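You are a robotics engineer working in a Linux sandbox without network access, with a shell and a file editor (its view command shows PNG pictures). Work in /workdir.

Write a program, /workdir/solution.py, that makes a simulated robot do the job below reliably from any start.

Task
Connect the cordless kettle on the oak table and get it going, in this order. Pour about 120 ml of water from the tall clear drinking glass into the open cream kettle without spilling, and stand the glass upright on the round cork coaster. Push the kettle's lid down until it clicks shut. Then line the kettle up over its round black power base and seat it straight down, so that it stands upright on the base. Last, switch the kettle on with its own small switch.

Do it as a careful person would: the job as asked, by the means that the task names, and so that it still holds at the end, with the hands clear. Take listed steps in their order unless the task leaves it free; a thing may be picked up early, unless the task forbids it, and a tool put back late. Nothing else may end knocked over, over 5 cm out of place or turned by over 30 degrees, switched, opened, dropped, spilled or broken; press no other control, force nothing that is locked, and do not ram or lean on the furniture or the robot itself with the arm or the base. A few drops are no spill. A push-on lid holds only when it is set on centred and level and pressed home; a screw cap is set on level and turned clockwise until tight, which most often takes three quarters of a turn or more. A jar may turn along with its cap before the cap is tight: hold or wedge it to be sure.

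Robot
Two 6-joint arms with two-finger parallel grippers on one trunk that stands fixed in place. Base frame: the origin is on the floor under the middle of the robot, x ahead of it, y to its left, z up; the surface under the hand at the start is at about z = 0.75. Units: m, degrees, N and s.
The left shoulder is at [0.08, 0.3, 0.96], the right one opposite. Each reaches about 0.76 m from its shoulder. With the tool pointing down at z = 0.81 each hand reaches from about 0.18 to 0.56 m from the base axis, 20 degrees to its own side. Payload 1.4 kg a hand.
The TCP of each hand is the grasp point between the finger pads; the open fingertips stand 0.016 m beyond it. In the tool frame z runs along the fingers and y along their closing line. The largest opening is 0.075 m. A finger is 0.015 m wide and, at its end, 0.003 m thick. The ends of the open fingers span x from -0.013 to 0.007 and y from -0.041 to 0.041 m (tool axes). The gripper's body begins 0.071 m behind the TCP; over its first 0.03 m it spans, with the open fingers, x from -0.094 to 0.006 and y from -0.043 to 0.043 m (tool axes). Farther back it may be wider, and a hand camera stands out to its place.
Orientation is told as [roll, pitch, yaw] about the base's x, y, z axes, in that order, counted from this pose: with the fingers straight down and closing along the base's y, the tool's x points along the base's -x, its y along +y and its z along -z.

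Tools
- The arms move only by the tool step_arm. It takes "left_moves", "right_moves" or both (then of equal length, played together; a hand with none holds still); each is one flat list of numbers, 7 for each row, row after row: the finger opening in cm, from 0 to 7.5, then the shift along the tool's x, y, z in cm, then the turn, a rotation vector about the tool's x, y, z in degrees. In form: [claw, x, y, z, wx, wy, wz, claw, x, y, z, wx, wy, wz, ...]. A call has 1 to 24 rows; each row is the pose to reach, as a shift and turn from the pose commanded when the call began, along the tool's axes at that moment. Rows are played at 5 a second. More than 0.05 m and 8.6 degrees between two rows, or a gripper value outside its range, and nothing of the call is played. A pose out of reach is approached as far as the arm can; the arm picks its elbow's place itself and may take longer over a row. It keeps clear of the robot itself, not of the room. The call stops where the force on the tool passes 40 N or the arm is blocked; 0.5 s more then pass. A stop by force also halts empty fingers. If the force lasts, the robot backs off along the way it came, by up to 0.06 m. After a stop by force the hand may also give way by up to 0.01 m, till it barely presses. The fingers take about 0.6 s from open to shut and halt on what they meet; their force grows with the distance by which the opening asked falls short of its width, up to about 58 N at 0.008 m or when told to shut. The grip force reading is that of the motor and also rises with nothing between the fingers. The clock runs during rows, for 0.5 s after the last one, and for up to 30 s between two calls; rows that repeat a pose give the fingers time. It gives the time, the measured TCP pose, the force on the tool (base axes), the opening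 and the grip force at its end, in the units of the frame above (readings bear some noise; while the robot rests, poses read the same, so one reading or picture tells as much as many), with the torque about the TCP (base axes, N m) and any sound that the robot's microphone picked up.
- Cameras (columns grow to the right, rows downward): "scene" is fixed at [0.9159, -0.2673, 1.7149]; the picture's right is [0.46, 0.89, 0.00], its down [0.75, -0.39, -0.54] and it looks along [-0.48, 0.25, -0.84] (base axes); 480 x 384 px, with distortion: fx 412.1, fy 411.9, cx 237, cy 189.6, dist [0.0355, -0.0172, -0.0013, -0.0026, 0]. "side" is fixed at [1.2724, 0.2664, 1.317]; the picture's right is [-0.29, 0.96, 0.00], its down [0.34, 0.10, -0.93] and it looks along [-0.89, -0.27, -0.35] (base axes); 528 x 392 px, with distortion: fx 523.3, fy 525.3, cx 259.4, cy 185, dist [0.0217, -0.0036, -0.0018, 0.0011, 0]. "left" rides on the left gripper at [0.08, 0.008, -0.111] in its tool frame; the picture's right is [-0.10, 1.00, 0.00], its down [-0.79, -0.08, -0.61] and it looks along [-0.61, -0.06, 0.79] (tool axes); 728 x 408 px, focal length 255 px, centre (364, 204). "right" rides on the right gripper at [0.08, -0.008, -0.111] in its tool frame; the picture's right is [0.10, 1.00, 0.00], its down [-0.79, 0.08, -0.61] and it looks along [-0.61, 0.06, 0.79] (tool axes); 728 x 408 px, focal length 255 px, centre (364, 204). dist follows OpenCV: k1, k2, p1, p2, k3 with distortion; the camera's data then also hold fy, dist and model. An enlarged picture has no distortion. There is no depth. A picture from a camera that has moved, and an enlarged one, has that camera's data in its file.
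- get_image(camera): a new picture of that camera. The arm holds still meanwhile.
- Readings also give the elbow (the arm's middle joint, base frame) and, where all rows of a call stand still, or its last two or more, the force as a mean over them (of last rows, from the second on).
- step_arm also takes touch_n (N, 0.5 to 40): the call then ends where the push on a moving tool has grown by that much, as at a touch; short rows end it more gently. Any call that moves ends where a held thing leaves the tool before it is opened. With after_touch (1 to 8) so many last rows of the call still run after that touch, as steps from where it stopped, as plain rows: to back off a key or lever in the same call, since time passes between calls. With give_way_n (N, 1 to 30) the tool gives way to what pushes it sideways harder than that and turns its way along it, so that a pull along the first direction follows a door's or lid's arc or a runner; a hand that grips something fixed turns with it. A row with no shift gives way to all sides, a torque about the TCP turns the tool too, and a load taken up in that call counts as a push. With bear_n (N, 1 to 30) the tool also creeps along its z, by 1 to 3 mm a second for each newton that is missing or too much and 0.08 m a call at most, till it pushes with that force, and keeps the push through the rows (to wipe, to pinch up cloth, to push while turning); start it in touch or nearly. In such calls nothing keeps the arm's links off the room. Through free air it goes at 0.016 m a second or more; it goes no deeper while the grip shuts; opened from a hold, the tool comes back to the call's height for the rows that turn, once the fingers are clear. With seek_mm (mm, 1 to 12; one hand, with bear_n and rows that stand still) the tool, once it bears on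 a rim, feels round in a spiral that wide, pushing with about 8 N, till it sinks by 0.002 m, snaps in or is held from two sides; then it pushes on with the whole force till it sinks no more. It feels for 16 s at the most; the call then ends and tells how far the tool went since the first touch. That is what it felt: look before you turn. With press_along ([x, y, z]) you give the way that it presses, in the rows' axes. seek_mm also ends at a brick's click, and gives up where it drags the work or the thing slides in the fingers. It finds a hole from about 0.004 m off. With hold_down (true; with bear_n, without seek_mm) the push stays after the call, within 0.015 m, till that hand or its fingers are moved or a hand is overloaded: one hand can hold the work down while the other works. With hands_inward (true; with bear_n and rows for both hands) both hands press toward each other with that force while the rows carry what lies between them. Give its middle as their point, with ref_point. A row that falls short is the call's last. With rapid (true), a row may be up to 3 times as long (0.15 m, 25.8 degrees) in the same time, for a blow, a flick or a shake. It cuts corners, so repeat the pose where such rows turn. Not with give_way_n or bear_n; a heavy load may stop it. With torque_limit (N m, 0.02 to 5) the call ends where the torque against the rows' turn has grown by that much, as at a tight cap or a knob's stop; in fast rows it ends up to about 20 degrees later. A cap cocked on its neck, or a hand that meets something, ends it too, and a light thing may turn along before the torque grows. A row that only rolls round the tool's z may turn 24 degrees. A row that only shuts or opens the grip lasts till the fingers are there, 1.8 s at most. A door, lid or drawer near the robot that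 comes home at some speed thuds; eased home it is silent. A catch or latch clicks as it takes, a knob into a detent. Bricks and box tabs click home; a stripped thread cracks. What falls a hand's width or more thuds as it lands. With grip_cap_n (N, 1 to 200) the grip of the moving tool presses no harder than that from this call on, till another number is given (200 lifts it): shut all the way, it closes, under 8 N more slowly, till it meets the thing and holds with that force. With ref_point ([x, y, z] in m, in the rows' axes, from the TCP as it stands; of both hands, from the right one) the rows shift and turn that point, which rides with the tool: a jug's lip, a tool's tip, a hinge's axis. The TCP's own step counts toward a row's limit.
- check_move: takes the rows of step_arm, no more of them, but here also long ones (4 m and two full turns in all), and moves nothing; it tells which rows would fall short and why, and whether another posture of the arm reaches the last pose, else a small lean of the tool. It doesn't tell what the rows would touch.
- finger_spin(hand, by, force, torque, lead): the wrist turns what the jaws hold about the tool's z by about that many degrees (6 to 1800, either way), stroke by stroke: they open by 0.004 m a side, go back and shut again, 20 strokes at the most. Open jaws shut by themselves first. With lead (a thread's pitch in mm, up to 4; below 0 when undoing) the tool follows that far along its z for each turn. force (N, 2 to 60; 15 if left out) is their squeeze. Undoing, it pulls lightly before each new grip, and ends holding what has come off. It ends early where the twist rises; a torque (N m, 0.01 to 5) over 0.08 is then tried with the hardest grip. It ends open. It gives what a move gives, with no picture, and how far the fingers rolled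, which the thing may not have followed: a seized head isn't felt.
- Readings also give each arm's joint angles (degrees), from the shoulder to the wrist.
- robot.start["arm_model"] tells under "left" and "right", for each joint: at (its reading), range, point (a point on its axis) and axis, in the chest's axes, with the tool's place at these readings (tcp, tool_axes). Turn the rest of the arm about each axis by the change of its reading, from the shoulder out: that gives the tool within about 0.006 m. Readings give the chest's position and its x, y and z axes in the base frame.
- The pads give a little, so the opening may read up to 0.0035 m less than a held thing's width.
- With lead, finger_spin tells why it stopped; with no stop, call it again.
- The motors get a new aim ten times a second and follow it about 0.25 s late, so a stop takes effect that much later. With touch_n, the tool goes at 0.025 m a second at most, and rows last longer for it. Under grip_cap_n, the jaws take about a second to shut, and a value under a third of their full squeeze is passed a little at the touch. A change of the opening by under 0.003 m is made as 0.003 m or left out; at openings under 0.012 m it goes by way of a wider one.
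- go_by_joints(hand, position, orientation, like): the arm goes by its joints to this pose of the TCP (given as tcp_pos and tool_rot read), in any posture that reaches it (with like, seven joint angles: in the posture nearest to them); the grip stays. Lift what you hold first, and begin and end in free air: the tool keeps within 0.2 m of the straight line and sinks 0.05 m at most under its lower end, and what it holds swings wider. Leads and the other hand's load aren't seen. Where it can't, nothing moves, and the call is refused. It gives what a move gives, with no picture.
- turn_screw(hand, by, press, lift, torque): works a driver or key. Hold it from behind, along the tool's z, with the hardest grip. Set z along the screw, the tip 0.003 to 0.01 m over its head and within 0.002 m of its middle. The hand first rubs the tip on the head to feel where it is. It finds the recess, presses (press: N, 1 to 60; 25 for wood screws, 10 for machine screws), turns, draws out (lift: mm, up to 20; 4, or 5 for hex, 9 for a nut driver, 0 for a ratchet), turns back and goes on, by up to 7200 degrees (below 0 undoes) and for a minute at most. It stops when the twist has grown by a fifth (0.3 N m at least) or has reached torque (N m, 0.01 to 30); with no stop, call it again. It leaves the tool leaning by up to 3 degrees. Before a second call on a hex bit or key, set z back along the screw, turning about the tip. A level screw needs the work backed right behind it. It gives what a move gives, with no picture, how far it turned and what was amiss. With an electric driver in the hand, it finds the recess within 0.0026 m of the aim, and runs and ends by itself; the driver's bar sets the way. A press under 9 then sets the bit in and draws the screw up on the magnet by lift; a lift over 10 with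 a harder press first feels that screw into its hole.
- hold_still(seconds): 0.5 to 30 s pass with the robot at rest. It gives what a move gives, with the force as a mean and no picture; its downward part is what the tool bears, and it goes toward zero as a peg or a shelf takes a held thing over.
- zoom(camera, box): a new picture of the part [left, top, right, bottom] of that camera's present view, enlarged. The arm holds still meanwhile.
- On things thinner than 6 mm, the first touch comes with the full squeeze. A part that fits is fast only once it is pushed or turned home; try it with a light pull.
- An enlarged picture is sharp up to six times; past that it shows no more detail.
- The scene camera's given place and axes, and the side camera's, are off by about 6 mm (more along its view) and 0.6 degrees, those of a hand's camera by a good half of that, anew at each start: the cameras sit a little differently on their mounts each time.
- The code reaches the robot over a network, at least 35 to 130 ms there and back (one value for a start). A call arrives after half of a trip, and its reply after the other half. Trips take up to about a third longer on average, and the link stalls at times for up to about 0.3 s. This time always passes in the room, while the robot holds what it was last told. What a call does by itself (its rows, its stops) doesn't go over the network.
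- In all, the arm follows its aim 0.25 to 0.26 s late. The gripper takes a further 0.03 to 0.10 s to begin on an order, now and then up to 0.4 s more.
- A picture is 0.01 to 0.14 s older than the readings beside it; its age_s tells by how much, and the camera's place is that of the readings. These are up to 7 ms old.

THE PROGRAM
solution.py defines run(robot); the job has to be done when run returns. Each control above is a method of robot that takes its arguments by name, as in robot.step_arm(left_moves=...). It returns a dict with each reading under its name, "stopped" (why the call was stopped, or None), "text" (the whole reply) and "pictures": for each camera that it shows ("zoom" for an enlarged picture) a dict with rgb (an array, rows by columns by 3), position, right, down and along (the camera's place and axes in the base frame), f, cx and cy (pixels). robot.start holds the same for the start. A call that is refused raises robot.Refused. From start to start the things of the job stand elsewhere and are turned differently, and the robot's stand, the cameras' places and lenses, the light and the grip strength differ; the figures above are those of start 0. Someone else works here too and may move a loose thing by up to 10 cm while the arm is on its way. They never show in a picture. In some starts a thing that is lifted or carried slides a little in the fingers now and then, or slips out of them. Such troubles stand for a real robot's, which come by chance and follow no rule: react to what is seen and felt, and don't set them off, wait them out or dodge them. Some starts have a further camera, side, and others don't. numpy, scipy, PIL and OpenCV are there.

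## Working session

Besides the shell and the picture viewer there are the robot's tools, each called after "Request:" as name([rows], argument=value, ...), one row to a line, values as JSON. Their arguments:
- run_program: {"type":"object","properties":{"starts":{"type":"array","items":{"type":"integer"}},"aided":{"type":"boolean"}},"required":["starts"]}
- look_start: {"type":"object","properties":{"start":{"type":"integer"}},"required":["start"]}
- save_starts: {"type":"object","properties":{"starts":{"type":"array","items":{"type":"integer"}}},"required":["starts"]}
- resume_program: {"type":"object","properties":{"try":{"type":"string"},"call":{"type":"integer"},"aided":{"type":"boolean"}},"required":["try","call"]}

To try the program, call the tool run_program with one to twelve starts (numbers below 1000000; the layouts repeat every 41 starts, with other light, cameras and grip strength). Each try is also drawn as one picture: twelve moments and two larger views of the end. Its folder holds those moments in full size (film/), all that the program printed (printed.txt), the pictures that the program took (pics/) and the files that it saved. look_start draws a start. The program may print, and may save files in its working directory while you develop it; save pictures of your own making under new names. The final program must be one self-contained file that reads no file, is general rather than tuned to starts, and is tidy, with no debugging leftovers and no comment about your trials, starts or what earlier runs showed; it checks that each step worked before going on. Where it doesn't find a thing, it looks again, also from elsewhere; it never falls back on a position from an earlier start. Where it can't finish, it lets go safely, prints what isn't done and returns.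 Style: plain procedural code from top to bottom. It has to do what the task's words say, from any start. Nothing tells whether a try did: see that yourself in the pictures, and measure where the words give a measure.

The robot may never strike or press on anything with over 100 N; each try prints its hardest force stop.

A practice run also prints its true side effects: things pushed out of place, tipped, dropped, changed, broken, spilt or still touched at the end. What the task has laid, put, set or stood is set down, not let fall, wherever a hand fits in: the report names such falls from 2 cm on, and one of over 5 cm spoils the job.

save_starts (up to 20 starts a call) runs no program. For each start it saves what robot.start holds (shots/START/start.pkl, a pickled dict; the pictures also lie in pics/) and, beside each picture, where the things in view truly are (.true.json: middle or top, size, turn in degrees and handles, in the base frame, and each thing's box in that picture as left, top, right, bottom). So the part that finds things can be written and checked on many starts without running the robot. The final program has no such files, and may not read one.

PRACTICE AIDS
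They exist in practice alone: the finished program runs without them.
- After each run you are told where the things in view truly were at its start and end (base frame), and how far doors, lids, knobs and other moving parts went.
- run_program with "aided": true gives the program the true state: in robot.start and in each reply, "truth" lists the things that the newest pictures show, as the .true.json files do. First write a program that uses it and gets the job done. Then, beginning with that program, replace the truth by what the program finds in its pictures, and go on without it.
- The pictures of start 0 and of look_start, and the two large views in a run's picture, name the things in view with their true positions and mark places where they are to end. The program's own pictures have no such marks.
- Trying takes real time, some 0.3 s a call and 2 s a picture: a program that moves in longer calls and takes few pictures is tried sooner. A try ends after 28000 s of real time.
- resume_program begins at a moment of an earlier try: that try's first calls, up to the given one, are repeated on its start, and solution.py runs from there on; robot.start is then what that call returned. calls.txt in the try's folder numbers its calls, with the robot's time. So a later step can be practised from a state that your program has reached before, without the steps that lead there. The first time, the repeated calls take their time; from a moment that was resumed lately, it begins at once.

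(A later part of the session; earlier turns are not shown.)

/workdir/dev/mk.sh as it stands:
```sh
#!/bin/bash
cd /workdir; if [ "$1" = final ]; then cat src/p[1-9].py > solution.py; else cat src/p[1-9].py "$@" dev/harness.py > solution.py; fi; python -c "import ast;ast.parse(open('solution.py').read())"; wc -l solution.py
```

```bash
cd /workdir && sed -n 331,640p src/p5.py
```

```text
    if now["held"] is None:
        if apart(pose("glass"), pose("coaster")) < 0.014:
            return
        take_glass(False)
    else:
        goal = plan_coaster()
        watch("left", "coaster", goal, np.array([pose("glass"), goal]) @ now["held"]["grip"])
        observe("coaster", look_at("coaster", ["left"]))
    for _ in range(4):
        goal = plan_coaster()
        carry(way_to(goal))
        views = [look_at_hold(GLASS_HEIGHT)] + look_at("glass", ["left"], 0.04)
        observe_held(views)
        moved = observe("coaster", views)
        learn_trim("right")
        if moved < 0.015:
            break
    # The soft arm reaches a little farther out as it comes down.
    spot = pose("coaster")[:2, 3] - 0.005 * unit((pose("coaster") - arm_root("right"))[:2, 3])
    set_down(at(*spot, TABLE + COASTER_HEIGHT - 0.001) @ rot(2, yaw_of(goal)))
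    let_go()
    views = [look("right")] + look_at("glass", ["left"], 0.04)
    observe("coaster", views)
    observe("glass", views)
    if apart(pose("glass"), pose("coaster")) > 0.014:
        raise RuntimeError("the glass is not in the middle of the coaster")
    travel("right", survey_poses("right")[0], WIDEST)


# ---------------------------------------------------------------- the lid

def best_of(paths, opening, cost):
    """The merit of the best of some paths on the kettle for the left hand, and that path."""
    merits = rate("left", pose("kettle") @ paths, opening, "kettle")
    best = np.argmax(merits - cost)
    return merits[best], paths[best]


def plan_lid():
    """Both fingertips come up behind the open lid and push it along its arc."""
    aside, down = grid(np.arange(-40, 41, 10) * DEG, np.array([30, 40, 50]) * DEG)
    lids = lid_pose(LID_OPEN - np.array([0, 0, 8, 16, 24]) * DEG)
    spots = lids @ at(-0.02, 0, 0.204 + np.array([0.07, 0.025, 0, 0, 0]))
    paths = at(*spots[:, :3, 3].T) @ pointing(np.pi + aside, down)[:, None] @ at(z=-0.014)
    return best_of(paths, 0.06, 0.004 * np.abs(aside) + 0.004 * np.abs(down - 40 * DEG))


def plan_press():
    heading, down = grid(np.arange(0, 360, 15) * DEG, np.array([45, 55, 65, 75]) * DEG)
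    paths = at(-0.008, 0, 0.203 + np.array([0.06, 0.015, 0])) @ pointing(heading, down)[:, None] @ inv(TCP_TO_TIP)
    return best_of(paths, 0.05, -0.005 * down)


def press_until_click(hand, T, depths):
    """Press straight down from a pose, a little deeper each time; tells whether something clicked."""
    clicks = now["clicks"]
    for depth in depths:
        move(hand, at(z=-depth) @ T, 0.005)
        if now["clicks"] > clicks:
            break
    return now["clicks"] > clicks


def see_lid():
    """Settle from the pictures whether the lid is open or down, by which outline finds more edges."""
    for _ in range(3):
        views = look_at("kettle", list(HANDS) + fixed_cameras())
        kept, lid = snapshot(), now["lid"]
        edges, seen = {0.0: 0.0, LID_OPEN: 15.0}, False
        for angle in edges:
            set_lid(angle)
            merits = []
            for view in views:
                merits.append(take_in(view, "kettle"))
                edges[angle] += outline_scores(view, "kettle")[0].sum()
            seen = seen or convincing(merits)
            restore(kept)
        set_lid(max(edges, key=edges.get) if seen else lid)
        if observe("kettle", views) < 0.015 and seen:
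            return
    raise RuntimeError("the lid is not clearly to be seen")


def shut_lid():
    """Push the lid over; unless it has clicked by then, press it home."""
    clicks = now["clicks"]
    see_lid()
    if now["lid"] > 0:
        make_handy([plan_lid])
        path = plan_lid()[1]
        reach("left", "kettle", path[:2], 0.06)
        drive("left", joints_for("left", pose("kettle") @ path[2:]), 0.008, 3 * DEG)
        call("hold_still", seconds=1.0)
        leave("left", pose("kettle") @ path[0])
        see_lid()
    if now["lid"] == 0 and now["clicks"] == clicks:
        make_handy([plan_press])
        path = plan_press()[1]
        reach("left", "kettle", path[:2], 0.05)
        press_until_click("left", pose("kettle") @ path[2], np.arange(0.005, 0.031, 0.005))
        leave("left", pose("kettle") @ path[0])
        see_lid()
    if now["lid"] > 0:
        raise RuntimeError("the lid is still open")


# ---------------------------------------------------------------- the base

FULL_KETTLE = 11.3  # newtons
# The fingers pinch the handle and stand against the wall with their tips, which bears the kettle's leverage.
CARRY_WAYS = at([0.112, 0.09, 0.068], 0, [0.222, 0.155, 0.125]) @ pointing(np.pi, 50 * DEG) @ inv(TCP_TO_TIP)
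SEAT_YAWS = np.arange(170, 256, 5) * DEG


def taking_merit():
    return rate("left", (pose("kettle") @ CARRY_WAYS)[None], 0.045, "kettle")[0]


def plan_seat(grip):
    """The merit of the best way to turn the kettle on its base, and that pose."""
    seats = at(*pose("base")[:2, 3], TABLE + BASE_SEAT) @ rot(2, SEAT_YAWS)[:, None]
    laden = rate("left", at(z=np.array([0.024, 0.036])) @ seats @ grip, 0.02, "kettle", grip, FULL_KETTLE)
    merits = np.minimum(laden, [supposing("kettle", seat, taking_merit) for seat in seats[:, 0]])
    sunk = sinkage("left", seats[:, 0], "kettle", grip, FULL_KETTLE)
    best = np.argmax(merits - 0.15 * sunk - 0.005 * np.abs(SEAT_YAWS - 220 * DEG))
    return merits[best], seats[best, 0]


def plan_carry():
    """The merit of taking the kettle, with its lid down, where it stands and carrying it to its base."""
    grip, lid = CARRY_WAYS[-1], now["lid"]
    now["lid"] = 0.0
    merit, seat = plan_seat(grip)
    paths = carry_paths(at(z=0.045) @ upright(pose("kettle")), at(z=0.024) @ seat)[0]
    merit = min(merit, taking_merit(), rate("left", paths @ grip, 0.02, "kettle", grip, FULL_KETTLE).max())
    now["lid"] = lid
    return min(merit, 2 * (0.084 - sinkage("left", paths[0, 0], "kettle", grip, FULL_KETTLE))), seat


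def off_centre():
    return (pose("kettle") - pose("base"))[:2, 3]


def is_seated():
    return np.linalg.norm(off_centre()) < 0.007 and tilt_of(pose("kettle")) < 5.5 * DEG


def look_at_seat():
    """Update the held kettle and its base from all sides; gives how far the base has gone."""
    views = [look(camera, (pose("base") @ at(z=0.07))[:3, 3], 0.19) for camera in ["right"] + fixed_cameras()]
    views.insert(0, look("left"))
    observe_held(views)
    return observe("base", views)


def seat_kettle():
    """Carry the kettle over its base, line it up and lower it; if it lands off centre, lift it and aim off."""
    if is_seated():
        return
    if touches_base(pose("kettle")) and taking_merit() < 0:
        draw_off_base()
    if not touches_base(pose("kettle")):
        make_handy([plan_carry])
    stops = np.array([pose("kettle"), at(z=0.03) @ plan_carry()[1]]) @ CARRY_WAYS[-1]
    watch("right", "base", at(z=0.06) @ pose("base"), stops)
    if not touches_base(pose("kettle")):
        observe("base", look_at("base", ["right"]))
    reach("left", "kettle", CARRY_WAYS, 0.045)
    set_opening("left", 0.028)
    move("left", pose("kettle") @ at(-0.015) @ CARRY_WAYS[-1], 0.005)
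    grasp("left", "kettle", 0.045, 0.021)
    lift(0.045, FULL_KETTLE)
    observe_held([look("left")] + look_at("kettle", ["right"]))
    if now["held"]["grip"][2, 3] > CARRY_WAYS[-1, 2, 3] + 0.018:
        raise RuntimeError("the kettle has slid down in the fingers")
    learn_trim("left")
    drift = np.zeros(2)
    for _ in range(4):
        for _ in range(4):
            merit, seat = plan_seat(now["held"]["grip"])
            if merit < 0:
                raise RuntimeError("the base is out of reach")
            seat = at(*-drift) @ seat
            carry(np.concatenate([way_to(at(z=0.024) @ seat), [at(z=0.036) @ seat]]), None, 0.045, 8 * DEG)
            look_at_seat()
            learn_trim("left")
            if np.linalg.norm(off_centre() + drift) < 0.006:
                break
        set_down(at(*pose("base")[:2, 3] - drift, seat[2, 3]) @ rot(2, yaw_of(seat)))
        look_at_seat()
        if is_seated():
            break
        drift = np.clip(drift + off_centre(), -0.015, 0.015)
        lift(0.036, FULL_KETTLE)
    else:
        raise RuntimeError("the kettle does not land in the middle of its base")
    let_go()
    views = [look("left")] + look_at("base", ["right"] + fixed_cameras(), 0.05)
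    observe("base", views)
    observe("kettle", views)
    if not is_seated():
        raise RuntimeError("the kettle is not seated on its base")


# ---------------------------------------------------------------- the switch

def lamp_is_lit():
    """Whether the left camera shows the blue lamp on the switch's paddle."""
    paddle = pose("kettle") @ SWITCH
    view = look("left", paddle[:3, 3], 0.04)
    corners = project(view, place(paddle, rings((0.016, 0.003), (0.016, -0.012))))
    inside = cv2.fillConvexPoly(np.zeros_like(view["free"]), cv2.convexHull(corners.astype(np.int32)), 1)
    red, _, blue = view["rgb"][inside > 0].T
    return np.sum(blue - red > 35) > 0.001 * len(red) + 5


def switch_on():
    """Press the paddle down with the shut fingers until it clicks, and see that its lamp stays lit."""
    seat_kettle()
    aside, down = grid(np.arange(-60, 61, 15) * DEG, np.array([35, 45, 55]) * DEG)
    tips = SWITCH @ at(0.004, 0, 0.003 + np.array([0.05, 0.02, 0])) @ pointing(np.pi + aside, down)[:, None]
    merit, path = best_of(tips @ inv(TCP_TO_TIP), 0.0, 0.003 * np.abs(aside) + 0.005 * np.abs(down - 45 * DEG))
    if merit < 0:
        raise RuntimeError("the switch is out of reach")
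    reach("left", "kettle", path[:2], 0.0)
    if not lamp_is_lit():
        press_until_click("left", pose("kettle") @ path[2], np.arange(0.002, 0.017, 0.002))
    leave("left", pose("kettle") @ path[0])
    if not lamp_is_lit():
        raise RuntimeError("the switch's lamp is not lit")


# ---------------------------------------------------------------- the job

# Each step in words, its function, and the things that must be seen before it is tried again.
STEPS = [("pouring the water into the kettle", pour, ["kettle", "glass"]),
         ("standing the glass on the coaster", stand_glass, ["glass"]),
         ("shutting the lid", shut_lid, ["kettle"]),
         ("seating the kettle on its base", seat_kettle, ["kettle"]),
         ("switching the kettle on", switch_on, ["kettle"])]


def begin(robot):
    now.update(robot=robot, reply=robot.start, clicks=0, wall=0.475, wanted={}, held=None)
    now.update(full=None, level=None, tipped=None, lag=1.0 * DEG)
    now.update(aim={hand: read_pose(hand) for hand in HANDS}, trim={hand: np.zeros(6) for hand in HANDS},
               opening=dict.fromkeys(HANDS, WIDEST), way_out=dict.fromkeys(HANDS), shunned={hand: [] for hand in HANDS})
    begin_estimate()
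    now["whole"] = {camera: make_view(camera, picture) for camera, picture in robot.start["pictures"].items()}
    for hand in HANDS:
        rise(hand)
        take_in(dict(now["whole"][hand], free=np.ones_like(now["whole"][hand]["free"])), "fingers")


def put_back():
    """Stand what is held where it was taken; or right where it is, if that is near or there is no way."""
    held = now["held"]
    if held["weight"] > 0 and still_held():
        follow()
        here, goal = pose(held["name"]), held["home"]
        try:
            if apart(here, goal) > 0.03:
                carry(np.concatenate([way_to(at(z=0.025) @ goal), [at(z=0.037) @ goal]]), None, 0.04, 8 * DEG)
        except RuntimeError as trouble:
            print(f"The {held['name']} cannot be taken back: {trouble}.")
        if still_held():
            here = pose(held["name"])
            set_down(resting(held["name"], here[0, 3], here[1, 3], yaw_of(here)))


def withdraw(hand):
    draw_back(hand)
    travel(hand, survey_poses(hand)[0], WIDEST)


def clear_hands():
    """Put down and let go of what is held, and take both hands up and away."""
    actions = [(put_back,), (let_go,)] if now["held"] else []
    for action, *arguments in actions + [(withdraw, hand) for hand in HANDS]:
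        try:
            action(*arguments)
        except (RuntimeError, now["robot"].Refused) as trouble:
            print(f"Trouble with clearing the hands: {trouble}.")


def run(robot):
    begin(robot)
    for number, (words, step, needed) in enumerate(STEPS):
        for attempt in range(5):
            try:
                know_all()
                if attempt:
                    survey(WORK, needed)
                step()
                break
            except (RuntimeError, robot.Refused) as trouble:
                print(f"Trouble with {words}: {trouble}.")
                clear_hands()
        else:
            print("Not done: " + "; ".join(words for words, _, _ in STEPS[number:]) + ".")
            return
    clear_hands()
    print("All steps are done.")
```

```bash
cd /workdir && dev/mk.sh final && python - <<'E'
import ast,re,collections
src=open('solution.py').read()
t=ast.parse(src)
defs=set()
for n in t.body:
    if isinstance(n,ast.FunctionDef): defs.add(n.name)
    if isinstance(n,ast.Assign):
        for x in ast.walk(n):
            if isinstance(x,ast.Name) and isinstance(x.ctx,ast.Store): defs.add(x.id)
    if isinstance(n,(ast.Import,ast.ImportFrom)):
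        for a in n.names: defs.add(a.asname or a.name)
used=collections.Counter(x.id for x in ast.walk(t) if isinstance(x,ast.Name) and isinstance(x.ctx,ast.Load))
print("unused top-level:",[d for d in defs if not used[d]])
for f in t.body:
    if isinstance(f,ast.FunctionDef):
        st={x.id for x in ast.walk(f) if isinstance(x,ast.Name) and isinstance(x.ctx,ast.Store)}|{a.arg for a in f.args.args}
        ld={x.id for x in ast.walk(f) if isinstance(x,ast.Name) and isinstance(x.ctx,ast.Load)}
        u=st-ld-{'_'}
        if u: print(f.name,u)
import builtins
allst={x.id for x in ast.walk(t) if isinstance(x,ast.Name) and isinstance(x.ctx,ast.Store)}|defs|{a.arg for x in ast.walk(t) if isinstance(x,ast.arguments) for a in x.args+([x.vararg] if x.vararg else [])+([x.kwarg] if x.kwarg else [])}|set(dir(builtins))|{h.name for h in ast.walk(t) if isinstance(h,ast.ExceptHandler)}
print("undefined:",[u for u in used if u not in allst])
print(max(map(len,src.splitlines())), [w for w in ('truth','open(','pickle','import os','debug') if w in src])
E
tail -5 solution.py
```

```text
1917 solution.py
unused top-level: ['run']
undefined: []
120 []
        else:
            print("Not done: " + "; ".join(words for words, _, _ in STEPS[number:]) + ".")
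            return
    clear_hands()
    print("All steps are done.")
```

Request:
run_program(starts=[40,41,42,43,44,45,46,47,48,49,50,51], aided=false)

```text
start 40: the program ran to its end; ended at 134 s after 110 calls; force stops 0; side effects: glass tipped; spilled 165 ml or g; glass was dropped, not set down; something was spilt; picture: runs/033_start40/film.png
truly, at the start (base frame, m): tall glass middle [0.387, -0.153, 0.838], turned 111.0 degrees; kettle middle [0.49, -0.002, 0.848], turned -170.0 degrees; coaster middle [0.568, -0.242, 0.753], turned -95.0 degrees; kettle lid middle [0.469, -0.006, 1.006], turned to 81.8 degrees (shut 0.0, open 82.0); kettle base top [0.509, 0.271, 0.767], turned 146.0 degrees; kettle switch middle [0.45, 0.089, 0.772], turned to 0.0 degrees (shut 0.0, open 14.0); sugar bowl lid middle [0.43, -0.36, 0.826], turned 90.0 degrees; sugar bowl middle [0.43, -0.36, 0.782], turned 90.0 degrees; kettle base cord middle [0.402, 0.402, 0.779]; kettle base middle [0.509, 0.271, 0.761], turned 146.0 degrees; kettle plug middle [0.42, 0.508, 0.89], turned 0.0 degrees; upholstery button middle [0.675, -0.39, 0.758], turned 90.0 degrees; water jug middle [0.45, -0.6, 0.855], turned 120.0 degrees; iron plug middle [0.67, 0.508, 0.89], turned 0.0 degrees; upholstery button middle [0.67, -0.5, 0.758], turned 90.0 degrees; upholstery button middle [0.72, -0.45, 0.758], turned 90.0 degrees
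truly, at the end (base frame, m): tall glass middle [0.457, -0.192, 0.78], turned -59.0 degrees; kettle middle [0.489, 0.062, 0.848], turned 100.0 degrees; coaster middle [0.568, -0.242, 0.753], turned -95.0 degrees; kettle lid middle [0.485, 0.083, 1.006], turned to 81.9 degrees (shut 0.0, open 82.0); kettle base top [0.509, 0.271, 0.767], turned 146.0 degrees; kettle switch middle [0.58, 0.102, 0.772], turned to 0.0 degrees (shut 0.0, open 14.0); sugar bowl lid middle [0.43, -0.36, 0.826], turned 90.0 degrees; kettle plug middle [0.42, 0.508, 0.89], turned 0.0 degrees; kettle base cord middle [0.402, 0.402, 0.779]; sugar bowl middle [0.43, -0.36, 0.782], turned 90.0 degrees; kettle base middle [0.509, 0.271, 0.761], turned 146.0 degrees
truly, parts that move: kettle lid turns from 0 (shut) to 82 (open) degrees: 81.8 at the start, 81.8 to 81.9 on the way, 81.9 at the end; kettle switch turns from 0 (shut) to 14 (open) degrees: 0 at the start, 0 to 0 on the way, 0 at the end; iron heat dial turns from 0 (shut) to 270 (open) degrees: 0 at the start, 0 to 0 on the way, 0 at the end
Trouble with pouring the water into the kettle: the glass has slid down in the fingers.
Trouble with pouring the water into the kettle: the kettle cannot be brought to a handy place.
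Trouble with pouring the water into the kettle: the kettle cannot be brought to a handy place.
Trouble with pouring the water into the kettle: the kettle cannot be brought to a handy place.
Trouble with pouring the water into the kettle: the kettle cannot be brought to a handy place.
Not done: pouring the water into the kettle; standing the glass on the coaster; shutting the lid; seating the kettle on its base; switching the kettle on.

start 41: the program ran to its end; ended at 409 s after 250 calls; force stops 0; side effects: none; picture: runs/033_start41/film.png
truly, at the start (base frame, m): tall glass middle [0.517, -0.22, 0.838], turned -179.0 degrees; kettle middle [0.548, -0.017, 0.848], turned 136.0 degrees; coaster middle [0.619, -0.216, 0.753], turned 92.0 degrees; kettle lid middle [0.532, -0.002, 1.006], turned to 81.8 degrees (shut 0.0, open 82.0); kettle base top [0.431, 0.361, 0.767], turned -53.0 degrees; kettle switch middle [0.598, 0.069, 0.772], turned to 0.0 degrees (shut 0.0, open 14.0); sugar bowl lid middle [0.43, -0.36, 0.826], turned 90.0 degrees; sugar bowl middle [0.43, -0.36, 0.782], turned 90.0 degrees; kettle base middle [0.431, 0.361, 0.761], turned -53.0 degrees; kettle base cord middle [0.451, 0.4, 0.79]; kettle plug middle [0.42, 0.508, 0.89], turned 0.0 degrees; water jug middle [0.45, -0.6, 0.855], turned 120.0 degrees; upholstery button middle [0.675, -0.39, 0.758], turned 90.0 degrees; iron plug middle [0.67, 0.508, 0.89], turned 0.0 degrees; lid middle [0.71, -0.6, 0.839], turned 90.0 degrees; dial middle [0.6, -0.68, 0.798], turned to 0.0 degrees (shut 0.0, open 355.0)
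truly, at the end (base frame, m): tall glass middle [0.532, -0.234, 0.838], turned -179.0 degrees; kettle middle [0.486, 0.045, 0.848], turned 96.0 degrees; coaster middle [0.619, -0.216, 0.753], turned 92.0 degrees; kettle lid middle [0.483, 0.066, 1.006], turned to 81.8 degrees (shut 0.0, open 82.0); kettle base top [0.431, 0.361, 0.767], turned -53.0 degrees; kettle switch middle [0.579, 0.079, 0.772], turned to 0.0 degrees (shut 0.0, open 14.0); sugar bowl lid middle [0.43, -0.36, 0.826], turned 90.0 degrees; kettle plug middle [0.42, 0.508, 0.89], turned 0.0 degrees; sugar bowl middle [0.43, -0.36, 0.782], turned 90.0 degrees; kettle base cord middle [0.451, 0.4, 0.79]; kettle base middle [0.431, 0.361, 0.761], turned -53.0 degrees
truly, parts that move: kettle lid turns from 0 (shut) to 82 (open) degrees: 81.8 at the start, 81.8 to 81.8 on the way, 81.8 at the end; kettle switch turns from 0 (shut) to 14 (open) degrees: 0 at the start, 0 to 0 on the way, 0 at the end; dial turns from 0 (shut) to 355 (open) degrees: 0 at the start, 0 to 0 on the way, 0 at the end; iron heat dial turns from 0 (shut) to 270 (open) degrees: 0 at the start, 0 to 0 on the way, 0 at the end
Trouble with pouring the water into the kettle: the kettle is not where it was.
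Trouble with pouring the water into the kettle: the kettle is not where it was.
Trouble with pouring the water into the kettle: the kettle is not where it was.
Trouble with pouring the water into the kettle: the kettle is not where it was.
Trouble with pouring the water into the kettle: the kettle is not where it was.
Not done: pouring the water into the kettle; standing the glass on the coaster; shutting the lid; seating the kettle on its base; switching the kettle on.

start 42: the program ran to its end; ended at 310 s after 229 calls; force stops 0; side effects: none; picture: runs/033_start42/film.png
truly, at the start (base frame, m): tall glass middle [0.3, -0.296, 0.838], turned -166.0 degrees; kettle middle [0.437, -0.112, 0.848], turned 0.0 degrees; coaster middle [0.484, -0.305, 0.753], turned -172.0 degrees; kettle lid middle [0.459, -0.112, 1.006], turned to 81.8 degrees (shut 0.0, open 82.0); kettle base top [0.428, 0.279, 0.767], turned 98.0 degrees; kettle switch middle [0.461, -0.209, 0.772], turned to 0.0 degrees (shut 0.0, open 14.0); kettle base middle [0.428, 0.279, 0.761], turned 98.0 degrees; sugar bowl lid middle [0.33, -0.41, 0.826], turned 90.0 degrees; kettle plug middle [0.32, 0.458, 0.89], turned 0.0 degrees; sugar bowl middle [0.33, -0.41, 0.782], turned 90.0 degrees; kettle base cord middle [0.311, 0.416, 0.775]; iron plug middle [0.57, 0.458, 0.89], turned 0.0 degrees; upholstery button middle [0.575, -0.44, 0.758], turned 90.0 degrees; upholstery button middle [0.62, -0.5, 0.758], turned 90.0 degrees; upholstery button middle [0.57, -0.55, 0.758], turned 90.0 degrees; armrest cover middle [0.72, -0.216, 0.765], its own corners [[0.844, -0.373, 0.765], [0.843, -0.079, 0.765], [0.616, -0.069, 0.769], [0.616, -0.361, 0.766]], 100% lying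 open
truly, at the end (base frame, m): tall glass middle [0.485, -0.306, 0.844], turned -101.0 degrees; kettle middle [0.408, 0.254, 0.864], turned -129.0 degrees; coaster middle [0.484, -0.305, 0.753], turned -172.0 degrees; kettle lid middle [0.426, 0.275, 0.965], turned to -0.0 degrees (shut 0.0, open 82.0); kettle base top [0.428, 0.279, 0.767], turned 98.0 degrees; kettle switch middle [0.319, 0.297, 0.779], turned to 14.0 degrees (shut 0.0, open 14.0); kettle plug middle [0.32, 0.458, 0.89], turned 0.0 degrees; sugar bowl lid middle [0.33, -0.41, 0.826], turned 90.0 degrees; sugar bowl middle [0.33, -0.41, 0.782], turned 90.0 degrees; kettle base cord middle [0.311, 0.416, 0.775]; kettle base middle [0.428, 0.279, 0.761], turned 98.0 degrees; iron plug middle [0.57, 0.458, 0.89], turned 0.0 degrees
truly, parts that move: kettle lid turns from 0 (shut) to 82 (open) degrees: 81.8 at the start, -0 to 82 on the way, -0 at the end; kettle switch turns from 0 (shut) to 14 (open) degrees: 0 at the start, 0 to 14 on the way, 14 at the end; iron heat dial turns from 0 (shut) to 270 (open) degrees: 0 at the start, 0 to 0 on the way, 0 at the end
Poured about 130 ml.
All steps are done.

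start 43: the program ran to its end; ended at 207 s after 164 calls; force stops 0; side effects: none; picture: runs/033_start43/film.png
truly, at the start (base frame, m): tall glass middle [0.36, -0.29, 0.838], turned 146.0 degrees; kettle middle [0.509, -0.036, 0.848], turned 174.0 degrees; coaster middle [0.568, -0.219, 0.753], turned -8.0 degrees; kettle lid middle [0.487, -0.034, 1.006], turned to 81.8 degrees (shut 0.0, open 82.0); kettle base top [0.371, 0.207, 0.767], turned -6.0 degrees; kettle switch middle [0.495, 0.063, 0.772], turned to 0.0 degrees (shut 0.0, open 14.0); kettle base cord middle [0.424, 0.355, 0.783]; sugar bowl lid middle [0.38, -0.41, 0.826], turned 90.0 degrees; kettle plug middle [0.37, 0.458, 0.89], turned 0.0 degrees; sugar bowl middle [0.38, -0.41, 0.782], turned 90.0 degrees; kettle base middle [0.371, 0.207, 0.761], turned -6.0 degrees; iron plug middle [0.62, 0.458, 0.89], turned 0.0 degrees; upholstery button middle [0.625, -0.44, 0.758], turned 90.0 degrees; upholstery button middle [0.62, -0.55, 0.758], turned 90.0 degrees; upholstery button middle [0.67, -0.5, 0.758], turned 90.0 degrees; water jug middle [0.4, -0.65, 0.855], turned 120.0 degrees
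truly, at the end (base frame, m): tall glass middle [0.57, -0.221, 0.844], turned -141.0 degrees; kettle middle [0.345, 0.187, 0.864], turned -144.0 degrees; coaster middle [0.568, -0.219, 0.753], turned -8.0 degrees; kettle lid middle [0.368, 0.203, 0.965], turned to -0.0 degrees (shut 0.0, open 82.0); kettle base top [0.371, 0.207, 0.767], turned -6.0 degrees; kettle switch middle [0.27, 0.25, 0.779], turned to 14.0 degrees (shut 0.0, open 14.0); kettle plug middle [0.37, 0.458, 0.89], turned 0.0 degrees; sugar bowl lid middle [0.38, -0.41, 0.826], turned 90.0 degrees; kettle base cord middle [0.424, 0.355, 0.783]; kettle base middle [0.371, 0.207, 0.761], turned -6.0 degrees; sugar bowl middle [0.38, -0.41, 0.782], turned 90.0 degrees; iron plug middle [0.62, 0.458, 0.89], turned 0.0 degrees
truly, parts that move: kettle lid turns from 0 (shut) to 82 (open) degrees: 81.8 at the start, -0 to 81.8 on the way, -0 at the end; kettle switch turns from 0 (shut) to 14 (open) degrees: 0 at the start, 0 to 14 on the way, 14 at the end; iron heat dial turns from 0 (shut) to 270 (open) degrees: 0 at the start, 0 to 0 on the way, 0 at the end
Poured about 116 ml.
All steps are done.

start 44: the program ran to its end; ended at 339 s after 246 calls; force stops 0; side effects: none; picture: runs/033_start44/film.png
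truly, at the start (base frame, m): tall glass middle [0.393, -0.133, 0.838], turned -177.0 degrees; kettle middle [0.531, 0.001, 0.848], turned 3.0 degrees; coaster middle [0.578, -0.216, 0.753], turned -17.0 degrees; kettle lid middle [0.553, 0.003, 1.006], turned to 81.8 degrees (shut 0.0, open 82.0); kettle base top [0.431, 0.411, 0.767], turned -150.0 degrees; kettle switch middle [0.56, -0.094, 0.772], turned to 0.0 degrees (shut 0.0, open 14.0); sugar bowl lid middle [0.43, -0.31, 0.826], turned 90.0 degrees; sugar bowl middle [0.43, -0.31, 0.782], turned 90.0 degrees; kettle base cord middle [0.381, 0.441, 0.791]; kettle base middle [0.431, 0.411, 0.761], turned -150.0 degrees; kettle plug middle [0.42, 0.558, 0.89], turned 0.0 degrees; water jug middle [0.45, -0.55, 0.855], turned 120.0 degrees; upholstery button middle [0.675, -0.34, 0.758], turned 90.0 degrees; upholstery button middle [0.67, -0.45, 0.758], turned 90.0 degrees; upholstery button middle [0.72, -0.4, 0.758], turned 90.0 degrees; iron plug middle [0.67, 0.558, 0.89], turned 0.0 degrees
truly, at the end (base frame, m): tall glass middle [0.577, -0.217, 0.844], turned 112.0 degrees; kettle middle [0.425, 0.382, 0.866], turned -113.0 degrees; coaster middle [0.578, -0.216, 0.753], turned -17.0 degrees; kettle lid middle [0.44, 0.405, 0.967], turned to -0.0 degrees (shut 0.0, open 82.0); kettle base top [0.43, 0.412, 0.767], turned -151.0 degrees; kettle switch middle [0.325, 0.399, 0.785], turned to 14.0 degrees (shut 0.0, open 14.0); sugar bowl lid middle [0.43, -0.31, 0.826], turned 90.0 degrees; sugar bowl middle [0.43, -0.31, 0.782], turned 90.0 degrees; kettle base cord middle [0.382, 0.445, 0.784]; kettle plug middle [0.42, 0.558, 0.89], turned 0.0 degrees; kettle base middle [0.43, 0.412,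 0.761], turned -151.0 degrees; water jug middle [0.45, -0.55, 0.855], turned 120.0 degrees
truly, parts that move: kettle lid turns from 0 (shut) to 82 (open) degrees: 81.8 at the start, -0 to 81.9 on the way, -0 at the end; kettle switch turns from 0 (shut) to 14 (open) degrees: 0 at the start, 0 to 14 on the way, 14 at the end; dial turns from 0 (shut) to 355 (open) degrees: 0 at the start, 0 to 0 on the way, 0 at the end; iron heat dial turns from 0 (shut) to 270 (open) degrees: 0 at the start, 0 to 0 on the way, 0 at the end
Poured about 120 ml.
Trouble with seating the kettle on its base: the left arm stopped: stopped in row 8 (left hand): the held thing left the tool; the commanded pose is now the measured one.
All steps are done.

start 45: the program ran to its end; ended at 270 s after 203 calls; force stops 0; side effects: none; picture: runs/033_start45/film.png
truly, at the start (base frame, m): tall glass middle [0.568, -0.156, 0.838], turned 10.0 degrees; kettle middle [0.526, -0.002, 0.848], turned 10.0 degrees; coaster middle [0.668, -0.271, 0.753], turned 95.0 degrees; kettle lid middle [0.547, 0.003, 1.006], turned to 81.8 degrees (shut 0.0, open 82.0); kettle base top [0.491, 0.348, 0.767], turned 58.0 degrees; kettle switch middle [0.566, -0.093, 0.772], turned to 0.0 degrees (shut 0.0, open 14.0); sugar bowl lid middle [0.48, -0.36, 0.826], turned 90.0 degrees; sugar bowl middle [0.48, -0.36, 0.782], turned 90.0 degrees; kettle base middle [0.491, 0.348, 0.761], turned 58.0 degrees; kettle plug middle [0.47, 0.508, 0.89], turned 0.0 degrees; kettle base cord middle [0.448, 0.48, 0.776]; water jug middle [0.5, -0.6, 0.855], turned 120.0 degrees; upholstery button middle [0.725, -0.39, 0.758], turned 90.0 degrees; iron plug middle [0.72, 0.508, 0.89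], turned 0.0 degrees; upholstery button middle [0.77, -0.45, 0.758], turned 90.0 degrees
truly, at the end (base frame, m): tall glass middle [0.664, -0.272, 0.844], turned -42.0 degrees; kettle middle [0.474, 0.321, 0.864], turned -119.0 degrees; coaster middle [0.668, -0.271, 0.753], turned 95.0 degrees; kettle lid middle [0.488, 0.345, 0.965], turned to -0.0 degrees (shut 0.0, open 82.0); kettle base top [0.491, 0.348, 0.767], turned 58.0 degrees; kettle switch middle [0.379, 0.346, 0.778], turned to 14.0 degrees (shut 0.0, open 14.0); sugar bowl lid middle [0.48, -0.36, 0.826], turned 90.0 degrees; kettle plug middle [0.47, 0.508, 0.89], turned 0.0 degrees; sugar bowl middle [0.48, -0.36, 0.782], turned 90.0 degrees; kettle base middle [0.491, 0.348, 0.761], turned 58.0 degrees; kettle base cord middle [0.448, 0.48, 0.776]
truly, parts that move: kettle lid turns from 0 (shut) to 82 (open) degrees: 81.8 at the start, -0 to 82 on the way, -0 at the end; kettle switch turns from 0 (shut) to 14 (open) degrees: 0 at the start, 0 to 14 on the way, 14 at the end; iron heat dial turns from 0 (shut) to 270 (open) degrees: 0 at the start, 0 to 0 on the way, 0 at the end
Poured about 116 ml.
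All steps are done.

start 46: the program ran to its end; ended at 326 s after 271 calls; force stops 0; side effects: none; picture: runs/033_start46/film.png
truly, at the start (base frame, m): tall glass middle [0.491, -0.224, 0.838], turned -97.0 degrees; kettle middle [0.557, -0.059, 0.848], turned 7.0 degrees; coaster middle [0.616, -0.227, 0.753], turned 16.0 degrees; kettle lid middle [0.579, -0.056, 1.006], turned to 81.8 degrees (shut 0.0, open 82.0); kettle base top [0.602, 0.279, 0.767], turned 102.0 degrees; kettle switch middle [0.593, -0.152, 0.772], turned to 0.0 degrees (shut 0.0, open 14.0); kettle base cord middle [0.497, 0.417, 0.775]; kettle plug middle [0.52, 0.458, 0.89], turned 0.0 degrees; kettle base middle [0.602, 0.279, 0.761], turned 102.0 degrees; sugar bowl lid middle [0.53, -0.41, 0.826], turned 90.0 degrees; sugar bowl middle [0.53, -0.41, 0.782], turned 90.0 degrees; iron plug middle [0.77, 0.458, 0.89], turned 0.0 degrees; water jug middle [0.55, -0.65, 0.855], turned 120.0 degrees
truly, at the end (base frame, m): tall glass middle [0.621, -0.227, 0.844], turned -129.0 degrees; kettle middle [0.58, 0.259, 0.864], turned -129.0 degrees; coaster middle [0.616, -0.227, 0.753], turned 16.0 degrees; kettle lid middle [0.598, 0.28, 0.965], turned to -0.0 degrees (shut 0.0, open 82.0); kettle base top [0.602, 0.279, 0.767], turned 102.0 degrees; kettle switch middle [0.491, 0.3, 0.779], turned to 14.0 degrees (shut 0.0, open 14.0); kettle plug middle [0.52, 0.458, 0.89], turned 0.0 degrees; sugar bowl lid middle [0.53, -0.41, 0.826], turned 90.0 degrees; kettle base cord middle [0.497, 0.417, 0.775]; sugar bowl middle [0.53, -0.41, 0.782], turned 90.0 degrees
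truly, parts that move: kettle lid turns from 0 (shut) to 82 (open) degrees: 81.8 at the start, -0 to 81.9 on the way, -0 at the end; kettle switch turns from 0 (shut) to 14 (open) degrees: 0 at the start, 0 to 14 on the way, 14 at the end; iron heat dial turns from 0 (shut) to 270 (open) degrees: 0 at the start, 0 to 0 on the way, 0 at the end
Trouble with pouring the water into the kettle: the water's level is not to be seen.
Trouble with pouring the water into the kettle: the water's level is not to be seen.
Trouble with pouring the water into the kettle: the kettle is not where it was.
Poured about 119 ml.
All steps are done.

start 47: the program ran to its end; ended at 228 s after 179 calls; force stops 0; side effects: none; picture: runs/033_start47/film.png
truly, at the start (base frame, m): tall glass middle [0.493, -0.153, 0.838], turned -103.0 degrees; kettle middle [0.532, 0.011, 0.848], turned 174.0 degrees; coaster middle [0.656, -0.29, 0.753], turned -175.0 degrees; kettle lid middle [0.51, 0.013, 1.006], turned to 81.8 degrees (shut 0.0, open 82.0); kettle base top [0.473, 0.271, 0.767], turned 95.0 degrees; kettle switch middle [0.517, 0.11, 0.772], turned to 0.0 degrees (shut 0.0, open 14.0); sugar bowl lid middle [0.48, -0.36, 0.826], turned 90.0 degrees; sugar bowl middle [0.48, -0.36, 0.782], turned 90.0 degrees; kettle base middle [0.473, 0.271, 0.761], turned 95.0 degrees; kettle base cord middle [0.441, 0.457, 0.773]; kettle plug middle [0.47, 0.508, 0.89], turned 0.0 degrees; water jug middle [0.5, -0.6, 0.855], turned 120.0 degrees; upholstery button middle [0.725, -0.39, 0.758], turned 90.0 degrees; iron plug middle [0.72, 0.508, 0.89], turned 0.0 degrees; upholstery button middle [0.72, -0.5, 0.758], turned 90.0 degrees; upholstery button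 middle [0.77, -0.45, 0.758], turned 90.0 degrees
truly, at the end (base frame, m): tall glass middle [0.657, -0.292, 0.844], turned -166.0 degrees; kettle middle [0.453, 0.247, 0.864], turned -129.0 degrees; coaster middle [0.656, -0.29, 0.753], turned -175.0 degrees; kettle lid middle [0.471, 0.268, 0.965], turned to -0.0 degrees (shut 0.0, open 82.0); kettle base top [0.473, 0.271, 0.767], turned 95.0 degrees; kettle switch middle [0.364, 0.289, 0.779], turned to 14.0 degrees (shut 0.0, open 14.0); sugar bowl lid middle [0.48, -0.36, 0.826], turned 90.0 degrees; kettle plug middle [0.47, 0.508, 0.89], turned 0.0 degrees; sugar bowl middle [0.48, -0.36, 0.782], turned 90.0 degrees; kettle base middle [0.473, 0.271, 0.761], turned 95.0 degrees; kettle base cord middle [0.441, 0.457, 0.773]
truly, parts that move: kettle lid turns from 0 (shut) to 82 (open) degrees: 81.8 at the start, -0 to 81.8 on the way, -0 at the end; kettle switch turns from 0 (shut) to 14 (open) degrees: 0 at the start, 0 to 14 on the way, 14 at the end; iron heat dial turns from 0 (shut) to 270 (open) degrees: 0 at the start, 0 to 0 on the way, 0 at the end
Poured about 119 ml.
All steps are done.

start 48: the program ran to its end; ended at 262 s after 205 calls; force stops 0; side effects: none; picture: runs/033_start48/film.png
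truly, at the start (base frame, m): tall glass middle [0.354, -0.251, 0.838], turned 39.0 degrees; kettle middle [0.466, 0.012, 0.848], turned -5.0 degrees; coaster middle [0.491, -0.145, 0.753], turned -87.0 degrees; kettle lid middle [0.488, 0.011, 1.006], turned to 81.8 degrees (shut 0.0, open 82.0); kettle base top [0.434, 0.288, 0.767], turned 50.0 degrees; kettle switch middle [0.481, -0.086, 0.772], turned to 0.0 degrees (shut 0.0, open 14.0); sugar bowl lid middle [0.33, -0.36, 0.826], turned 90.0 degrees; kettle base middle [0.434, 0.288, 0.761], turned 50.0 degrees; sugar bowl middle [0.33, -0.36, 0.782], turned 90.0 degrees; kettle base cord middle [0.376, 0.46, 0.773]; kettle plug middle [0.32, 0.508, 0.89], turned 0.0 degrees; upholstery button middle [0.575, -0.39, 0.758], turned 90.0 degrees; iron plug middle [0.57, 0.508, 0.89], turned 0.0 degrees; upholstery button middle [0.57, -0.5, 0.758], turned 90.0 degrees; upholstery button middle [0.62, -0.45, 0.758], turned 90.0 degrees; water jug middle [0.35, -0.6, 0.855], turned 120.0 degrees
truly, at the end (base frame, m): tall glass middle [0.495, -0.147, 0.844], turned 122.0 degrees; kettle middle [0.413, 0.263, 0.864], turned -124.0 degrees; coaster middle [0.491, -0.145, 0.753], turned -87.0 degrees; kettle lid middle [0.43, 0.286, 0.965], turned to -0.0 degrees (shut 0.0, open 82.0); kettle base top [0.434, 0.288, 0.767], turned 50.0 degrees; kettle switch middle [0.321, 0.298, 0.779], turned to 14.0 degrees (shut 0.0, open 14.0); sugar bowl lid middle [0.33, -0.36, 0.826], turned 90.0 degrees; kettle plug middle [0.32, 0.508, 0.89], turned 0.0 degrees; sugar bowl middle [0.33, -0.36, 0.782], turned 90.0 degrees; kettle base middle [0.434, 0.288, 0.761], turned 50.0 degrees; kettle base cord middle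 [0.376, 0.46, 0.773]; water jug middle [0.35, -0.6, 0.855], turned 120.0 degrees; iron plug middle [0.57, 0.508, 0.89], turned 0.0 degrees
truly, parts that move: kettle lid turns from 0 (shut) to 82 (open) degrees: 81.8 at the start, -0 to 82 on the way, -0 at the end; kettle switch turns from 0 (shut) to 14 (open) degrees: 0 at the start, 0 to 14 on the way, 14 at the end; iron heat dial turns from 0 (shut) to 270 (open) degrees: 0 at the start, 0 to 0 on the way, 0 at the end
Poured about 117 ml.
All steps are done.

start 49: the program ran to its end; ended at 240 s after 178 calls; force stops 0; side effects: none; picture: runs/033_start49/film.png
truly, at the start (base frame, m): tall glass middle [0.486, -0.117, 0.838], turned -151.0 degrees; kettle middle [0.523, 0.041, 0.848], turned 172.0 degrees; coaster middle [0.581, -0.295, 0.753], turned -94.0 degrees; kettle lid middle [0.501, 0.043, 1.006], turned to 81.8 degrees (shut 0.0, open 82.0); kettle base top [0.545, 0.313, 0.767], turned 65.0 degrees; kettle switch middle [0.512, 0.14, 0.772], turned to 0.0 degrees (shut 0.0, open 14.0); sugar bowl lid middle [0.43, -0.31, 0.826], turned 90.0 degrees; sugar bowl middle [0.43, -0.31, 0.782], turned 90.0 degrees; kettle base middle [0.545, 0.313, 0.761], turned 65.0 degrees; kettle base cord middle [0.468, 0.498, 0.773]; kettle plug middle [0.42, 0.558, 0.89], turned 0.0 degrees; water jug middle [0.45, -0.55, 0.855], turned 120.0 degrees; upholstery button middle [0.675, -0.34, 0.758], turned 90.0 degrees; upholstery button middle [0.67, -0.45, 0.758], turned 90.0 degrees; upholstery button middle [0.72, -0.4, 0.758], turned 90.0 degrees; iron plug middle [0.67, 0.558, 0.89], turned 0.0 degrees
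truly, at the end (base frame, m): tall glass middle [0.579, -0.297, 0.844], turned 132.0 degrees; kettle middle [0.527, 0.288, 0.864], turned -124.0 degrees; coaster middle [0.581, -0.295, 0.753], turned -94.0 degrees; kettle lid middle [0.543, 0.311, 0.965], turned to -0.0 degrees (shut 0.0, open 82.0); kettle switch middle [0.434, 0.322, 0.779], turned to 14.0 degrees (shut 0.0, open 14.0); sugar bowl lid middle [0.43, -0.31, 0.826], turned 90.0 degrees; sugar bowl middle [0.43, -0.31, 0.782], turned 90.0 degrees; kettle plug middle [0.42, 0.558, 0.89], turned 0.0 degrees; water jug middle [0.45, -0.55, 0.855], turned 120.0 degrees; kettle base cord middle [0.468, 0.498, 0.773]; kettle base middle [0.545, 0.313, 0.761], turned 65.0 degrees
truly, parts that move: kettle lid turns from 0 (shut) to 82 (open) degrees: 81.8 at the start, -0 to 81.9 on the way, -0 at the end; kettle switch turns from 0 (shut) to 14 (open) degrees: 0 at the start, 0 to 14 on the way, 14 at the end; dial turns from 0 (shut) to 355 (open) degrees: 0 at the start, 0 to 0 on the way, 0 at the end; iron heat dial turns from 0 (shut) to 270 (open) degrees: 0 at the start, 0 to 0 on the way, 0 at the end
Poured about 116 ml.
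All steps are done.

start 50: the program ran to its end; ended at 269 s after 202 calls; force stops 0; side effects: none; picture: runs/033_start50/film.png
truly, at the start (base frame, m): tall glass middle [0.392, -0.2, 0.838], turned -8.0 degrees; kettle middle [0.515, -0.046, 0.848], turned -3.0 degrees; coaster middle [0.59, -0.291, 0.753], turned -134.0 degrees; kettle lid middle [0.537, -0.047, 1.006], turned to 81.8 degrees (shut 0.0, open 82.0); kettle base top [0.512, 0.257, 0.767], turned 33.0 degrees; kettle switch middle [0.535, -0.144, 0.772], turned to 0.0 degrees (shut 0.0, open 14.0); sugar bowl lid middle [0.43, -0.41, 0.826], turned 90.0 degrees; kettle plug middle [0.42, 0.458, 0.89], turned 0.0 degrees; sugar bowl middle [0.43, -0.41, 0.782], turned 90.0 degrees; kettle base middle [0.512, 0.257, 0.761], turned 33.0 degrees; kettle base cord middle [0.486, 0.418, 0.774]; iron plug middle [0.67, 0.458, 0.89], turned 0.0 degrees; upholstery button middle [0.675, -0.44, 0.758], turned 90.0 degrees; water jug middle [0.45, -0.65, 0.855], turned 120.0 degrees; upholstery button middle [0.67, -0.55, 0.758], turned 90.0 degrees; upholstery button middle [0.72, -0.5, 0.758], turned 90.0 degrees
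truly, at the end (base frame, m): tall glass middle [0.588, -0.292, 0.844], turned -77.0 degrees; kettle middle [0.49, 0.233, 0.864], turned -129.0 degrees; coaster middle [0.59, -0.291, 0.753], turned -134.0 degrees; kettle lid middle [0.508, 0.255, 0.965], turned to -0.0 degrees (shut 0.0, open 82.0); kettle base top [0.512, 0.257, 0.767], turned 33.0 degrees; kettle switch middle [0.401, 0.274, 0.779], turned to 14.0 degrees (shut 0.0, open 14.0); kettle plug middle [0.42, 0.458, 0.89], turned 0.0 degrees; sugar bowl lid middle [0.43, -0.41, 0.826], turned 90.0 degrees; sugar bowl middle [0.43, -0.41, 0.782], turned 90.0 degrees; kettle base cord middle [0.486, 0.418, 0.774]; kettle base middle [0.512, 0.257, 0.761], turned 33.0 degrees
truly, parts that move: kettle lid turns from 0 (shut) to 82 (open) degrees: 81.8 at the start, -0 to 82 on the way, -0 at the end; kettle switch turns from 0 (shut) to 14 (open) degrees: 0 at the start, 0 to 14 on the way, 14 at the end; iron heat dial turns from 0 (shut) to 270 (open) degrees: 0 at the start, 0 to 0 on the way, 0 at the end
Poured about 117 ml.
All steps are done.

start 51: the program ran to its end; ended at 232 s after 179 calls; force stops 0; side effects: none; picture: runs/033_start51/film.png
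truly, at the start (base frame, m): tall glass middle [0.473, -0.222, 0.838], turned -160.0 degrees; kettle middle [0.555, -0.06, 0.848], turned 175.0 degrees; coaster middle [0.62, -0.245, 0.753], turned 95.0 degrees; kettle lid middle [0.533, -0.059, 1.006], turned to 81.8 degrees (shut 0.0, open 82.0); kettle base top [0.535, 0.26, 0.767], turned 11.0 degrees; kettle switch middle [0.54, 0.038, 0.772], turned to 0.0 degrees (shut 0.0, open 14.0); kettle base middle [0.535, 0.26, 0.761], turned 11.0 degrees; sugar bowl lid middle [0.48, -0.36, 0.826], turned 90.0 degrees; kettle plug middle [0.47, 0.508, 0.89], turned 0.0 degrees; sugar bowl middle [0.48, -0.36, 0.782], turned 90.0 degrees; kettle base cord middle [0.546, 0.421, 0.783]; water jug middle [0.5, -0.6, 0.855], turned 120.0 degrees; iron plug middle [0.72, 0.508, 0.89], turned 0.0 degrees; upholstery button middle [0.725, -0.39, 0.758], turned 90.0 degrees
truly, at the end (base frame, m): tall glass middle [0.622, -0.245, 0.844], turned 166.0 degrees; kettle middle [0.515, 0.237, 0.864], turned -129.0 degrees; coaster middle [0.62, -0.245, 0.753], turned 95.0 degrees; kettle lid middle [0.533, 0.259, 0.965], turned to -0.0 degrees (shut 0.0, open 82.0); kettle base top [0.535, 0.26, 0.767], turned 11.0 degrees; kettle switch middle [0.425, 0.279, 0.779], turned to 14.0 degrees (shut 0.0, open 14.0); sugar bowl lid middle [0.48, -0.36, 0.826], turned 90.0 degrees; kettle plug middle [0.47, 0.508, 0.89], turned 0.0 degrees; sugar bowl middle [0.48, -0.36, 0.782], turned 90.0 degrees; kettle base middle [0.535, 0.26, 0.761], turned 11.0 degrees; kettle base cord middle [0.546, 0.421, 0.783]
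truly, parts that move: kettle lid turns from 0 (shut) to 82 (open) degrees: 81.8 at the start, -0 to 81.8 on the way, -0 at the end; kettle switch turns from 0 (shut) to 14 (open) degrees: 0 at the start, 0 to 14 on the way, 14 at the end; iron heat dial turns from 0 (shut) to 270 (open) degrees: 0 at the start, 0 to 0 on the way, 0 at the end
Poured about 117 ml.
All steps are done.
```

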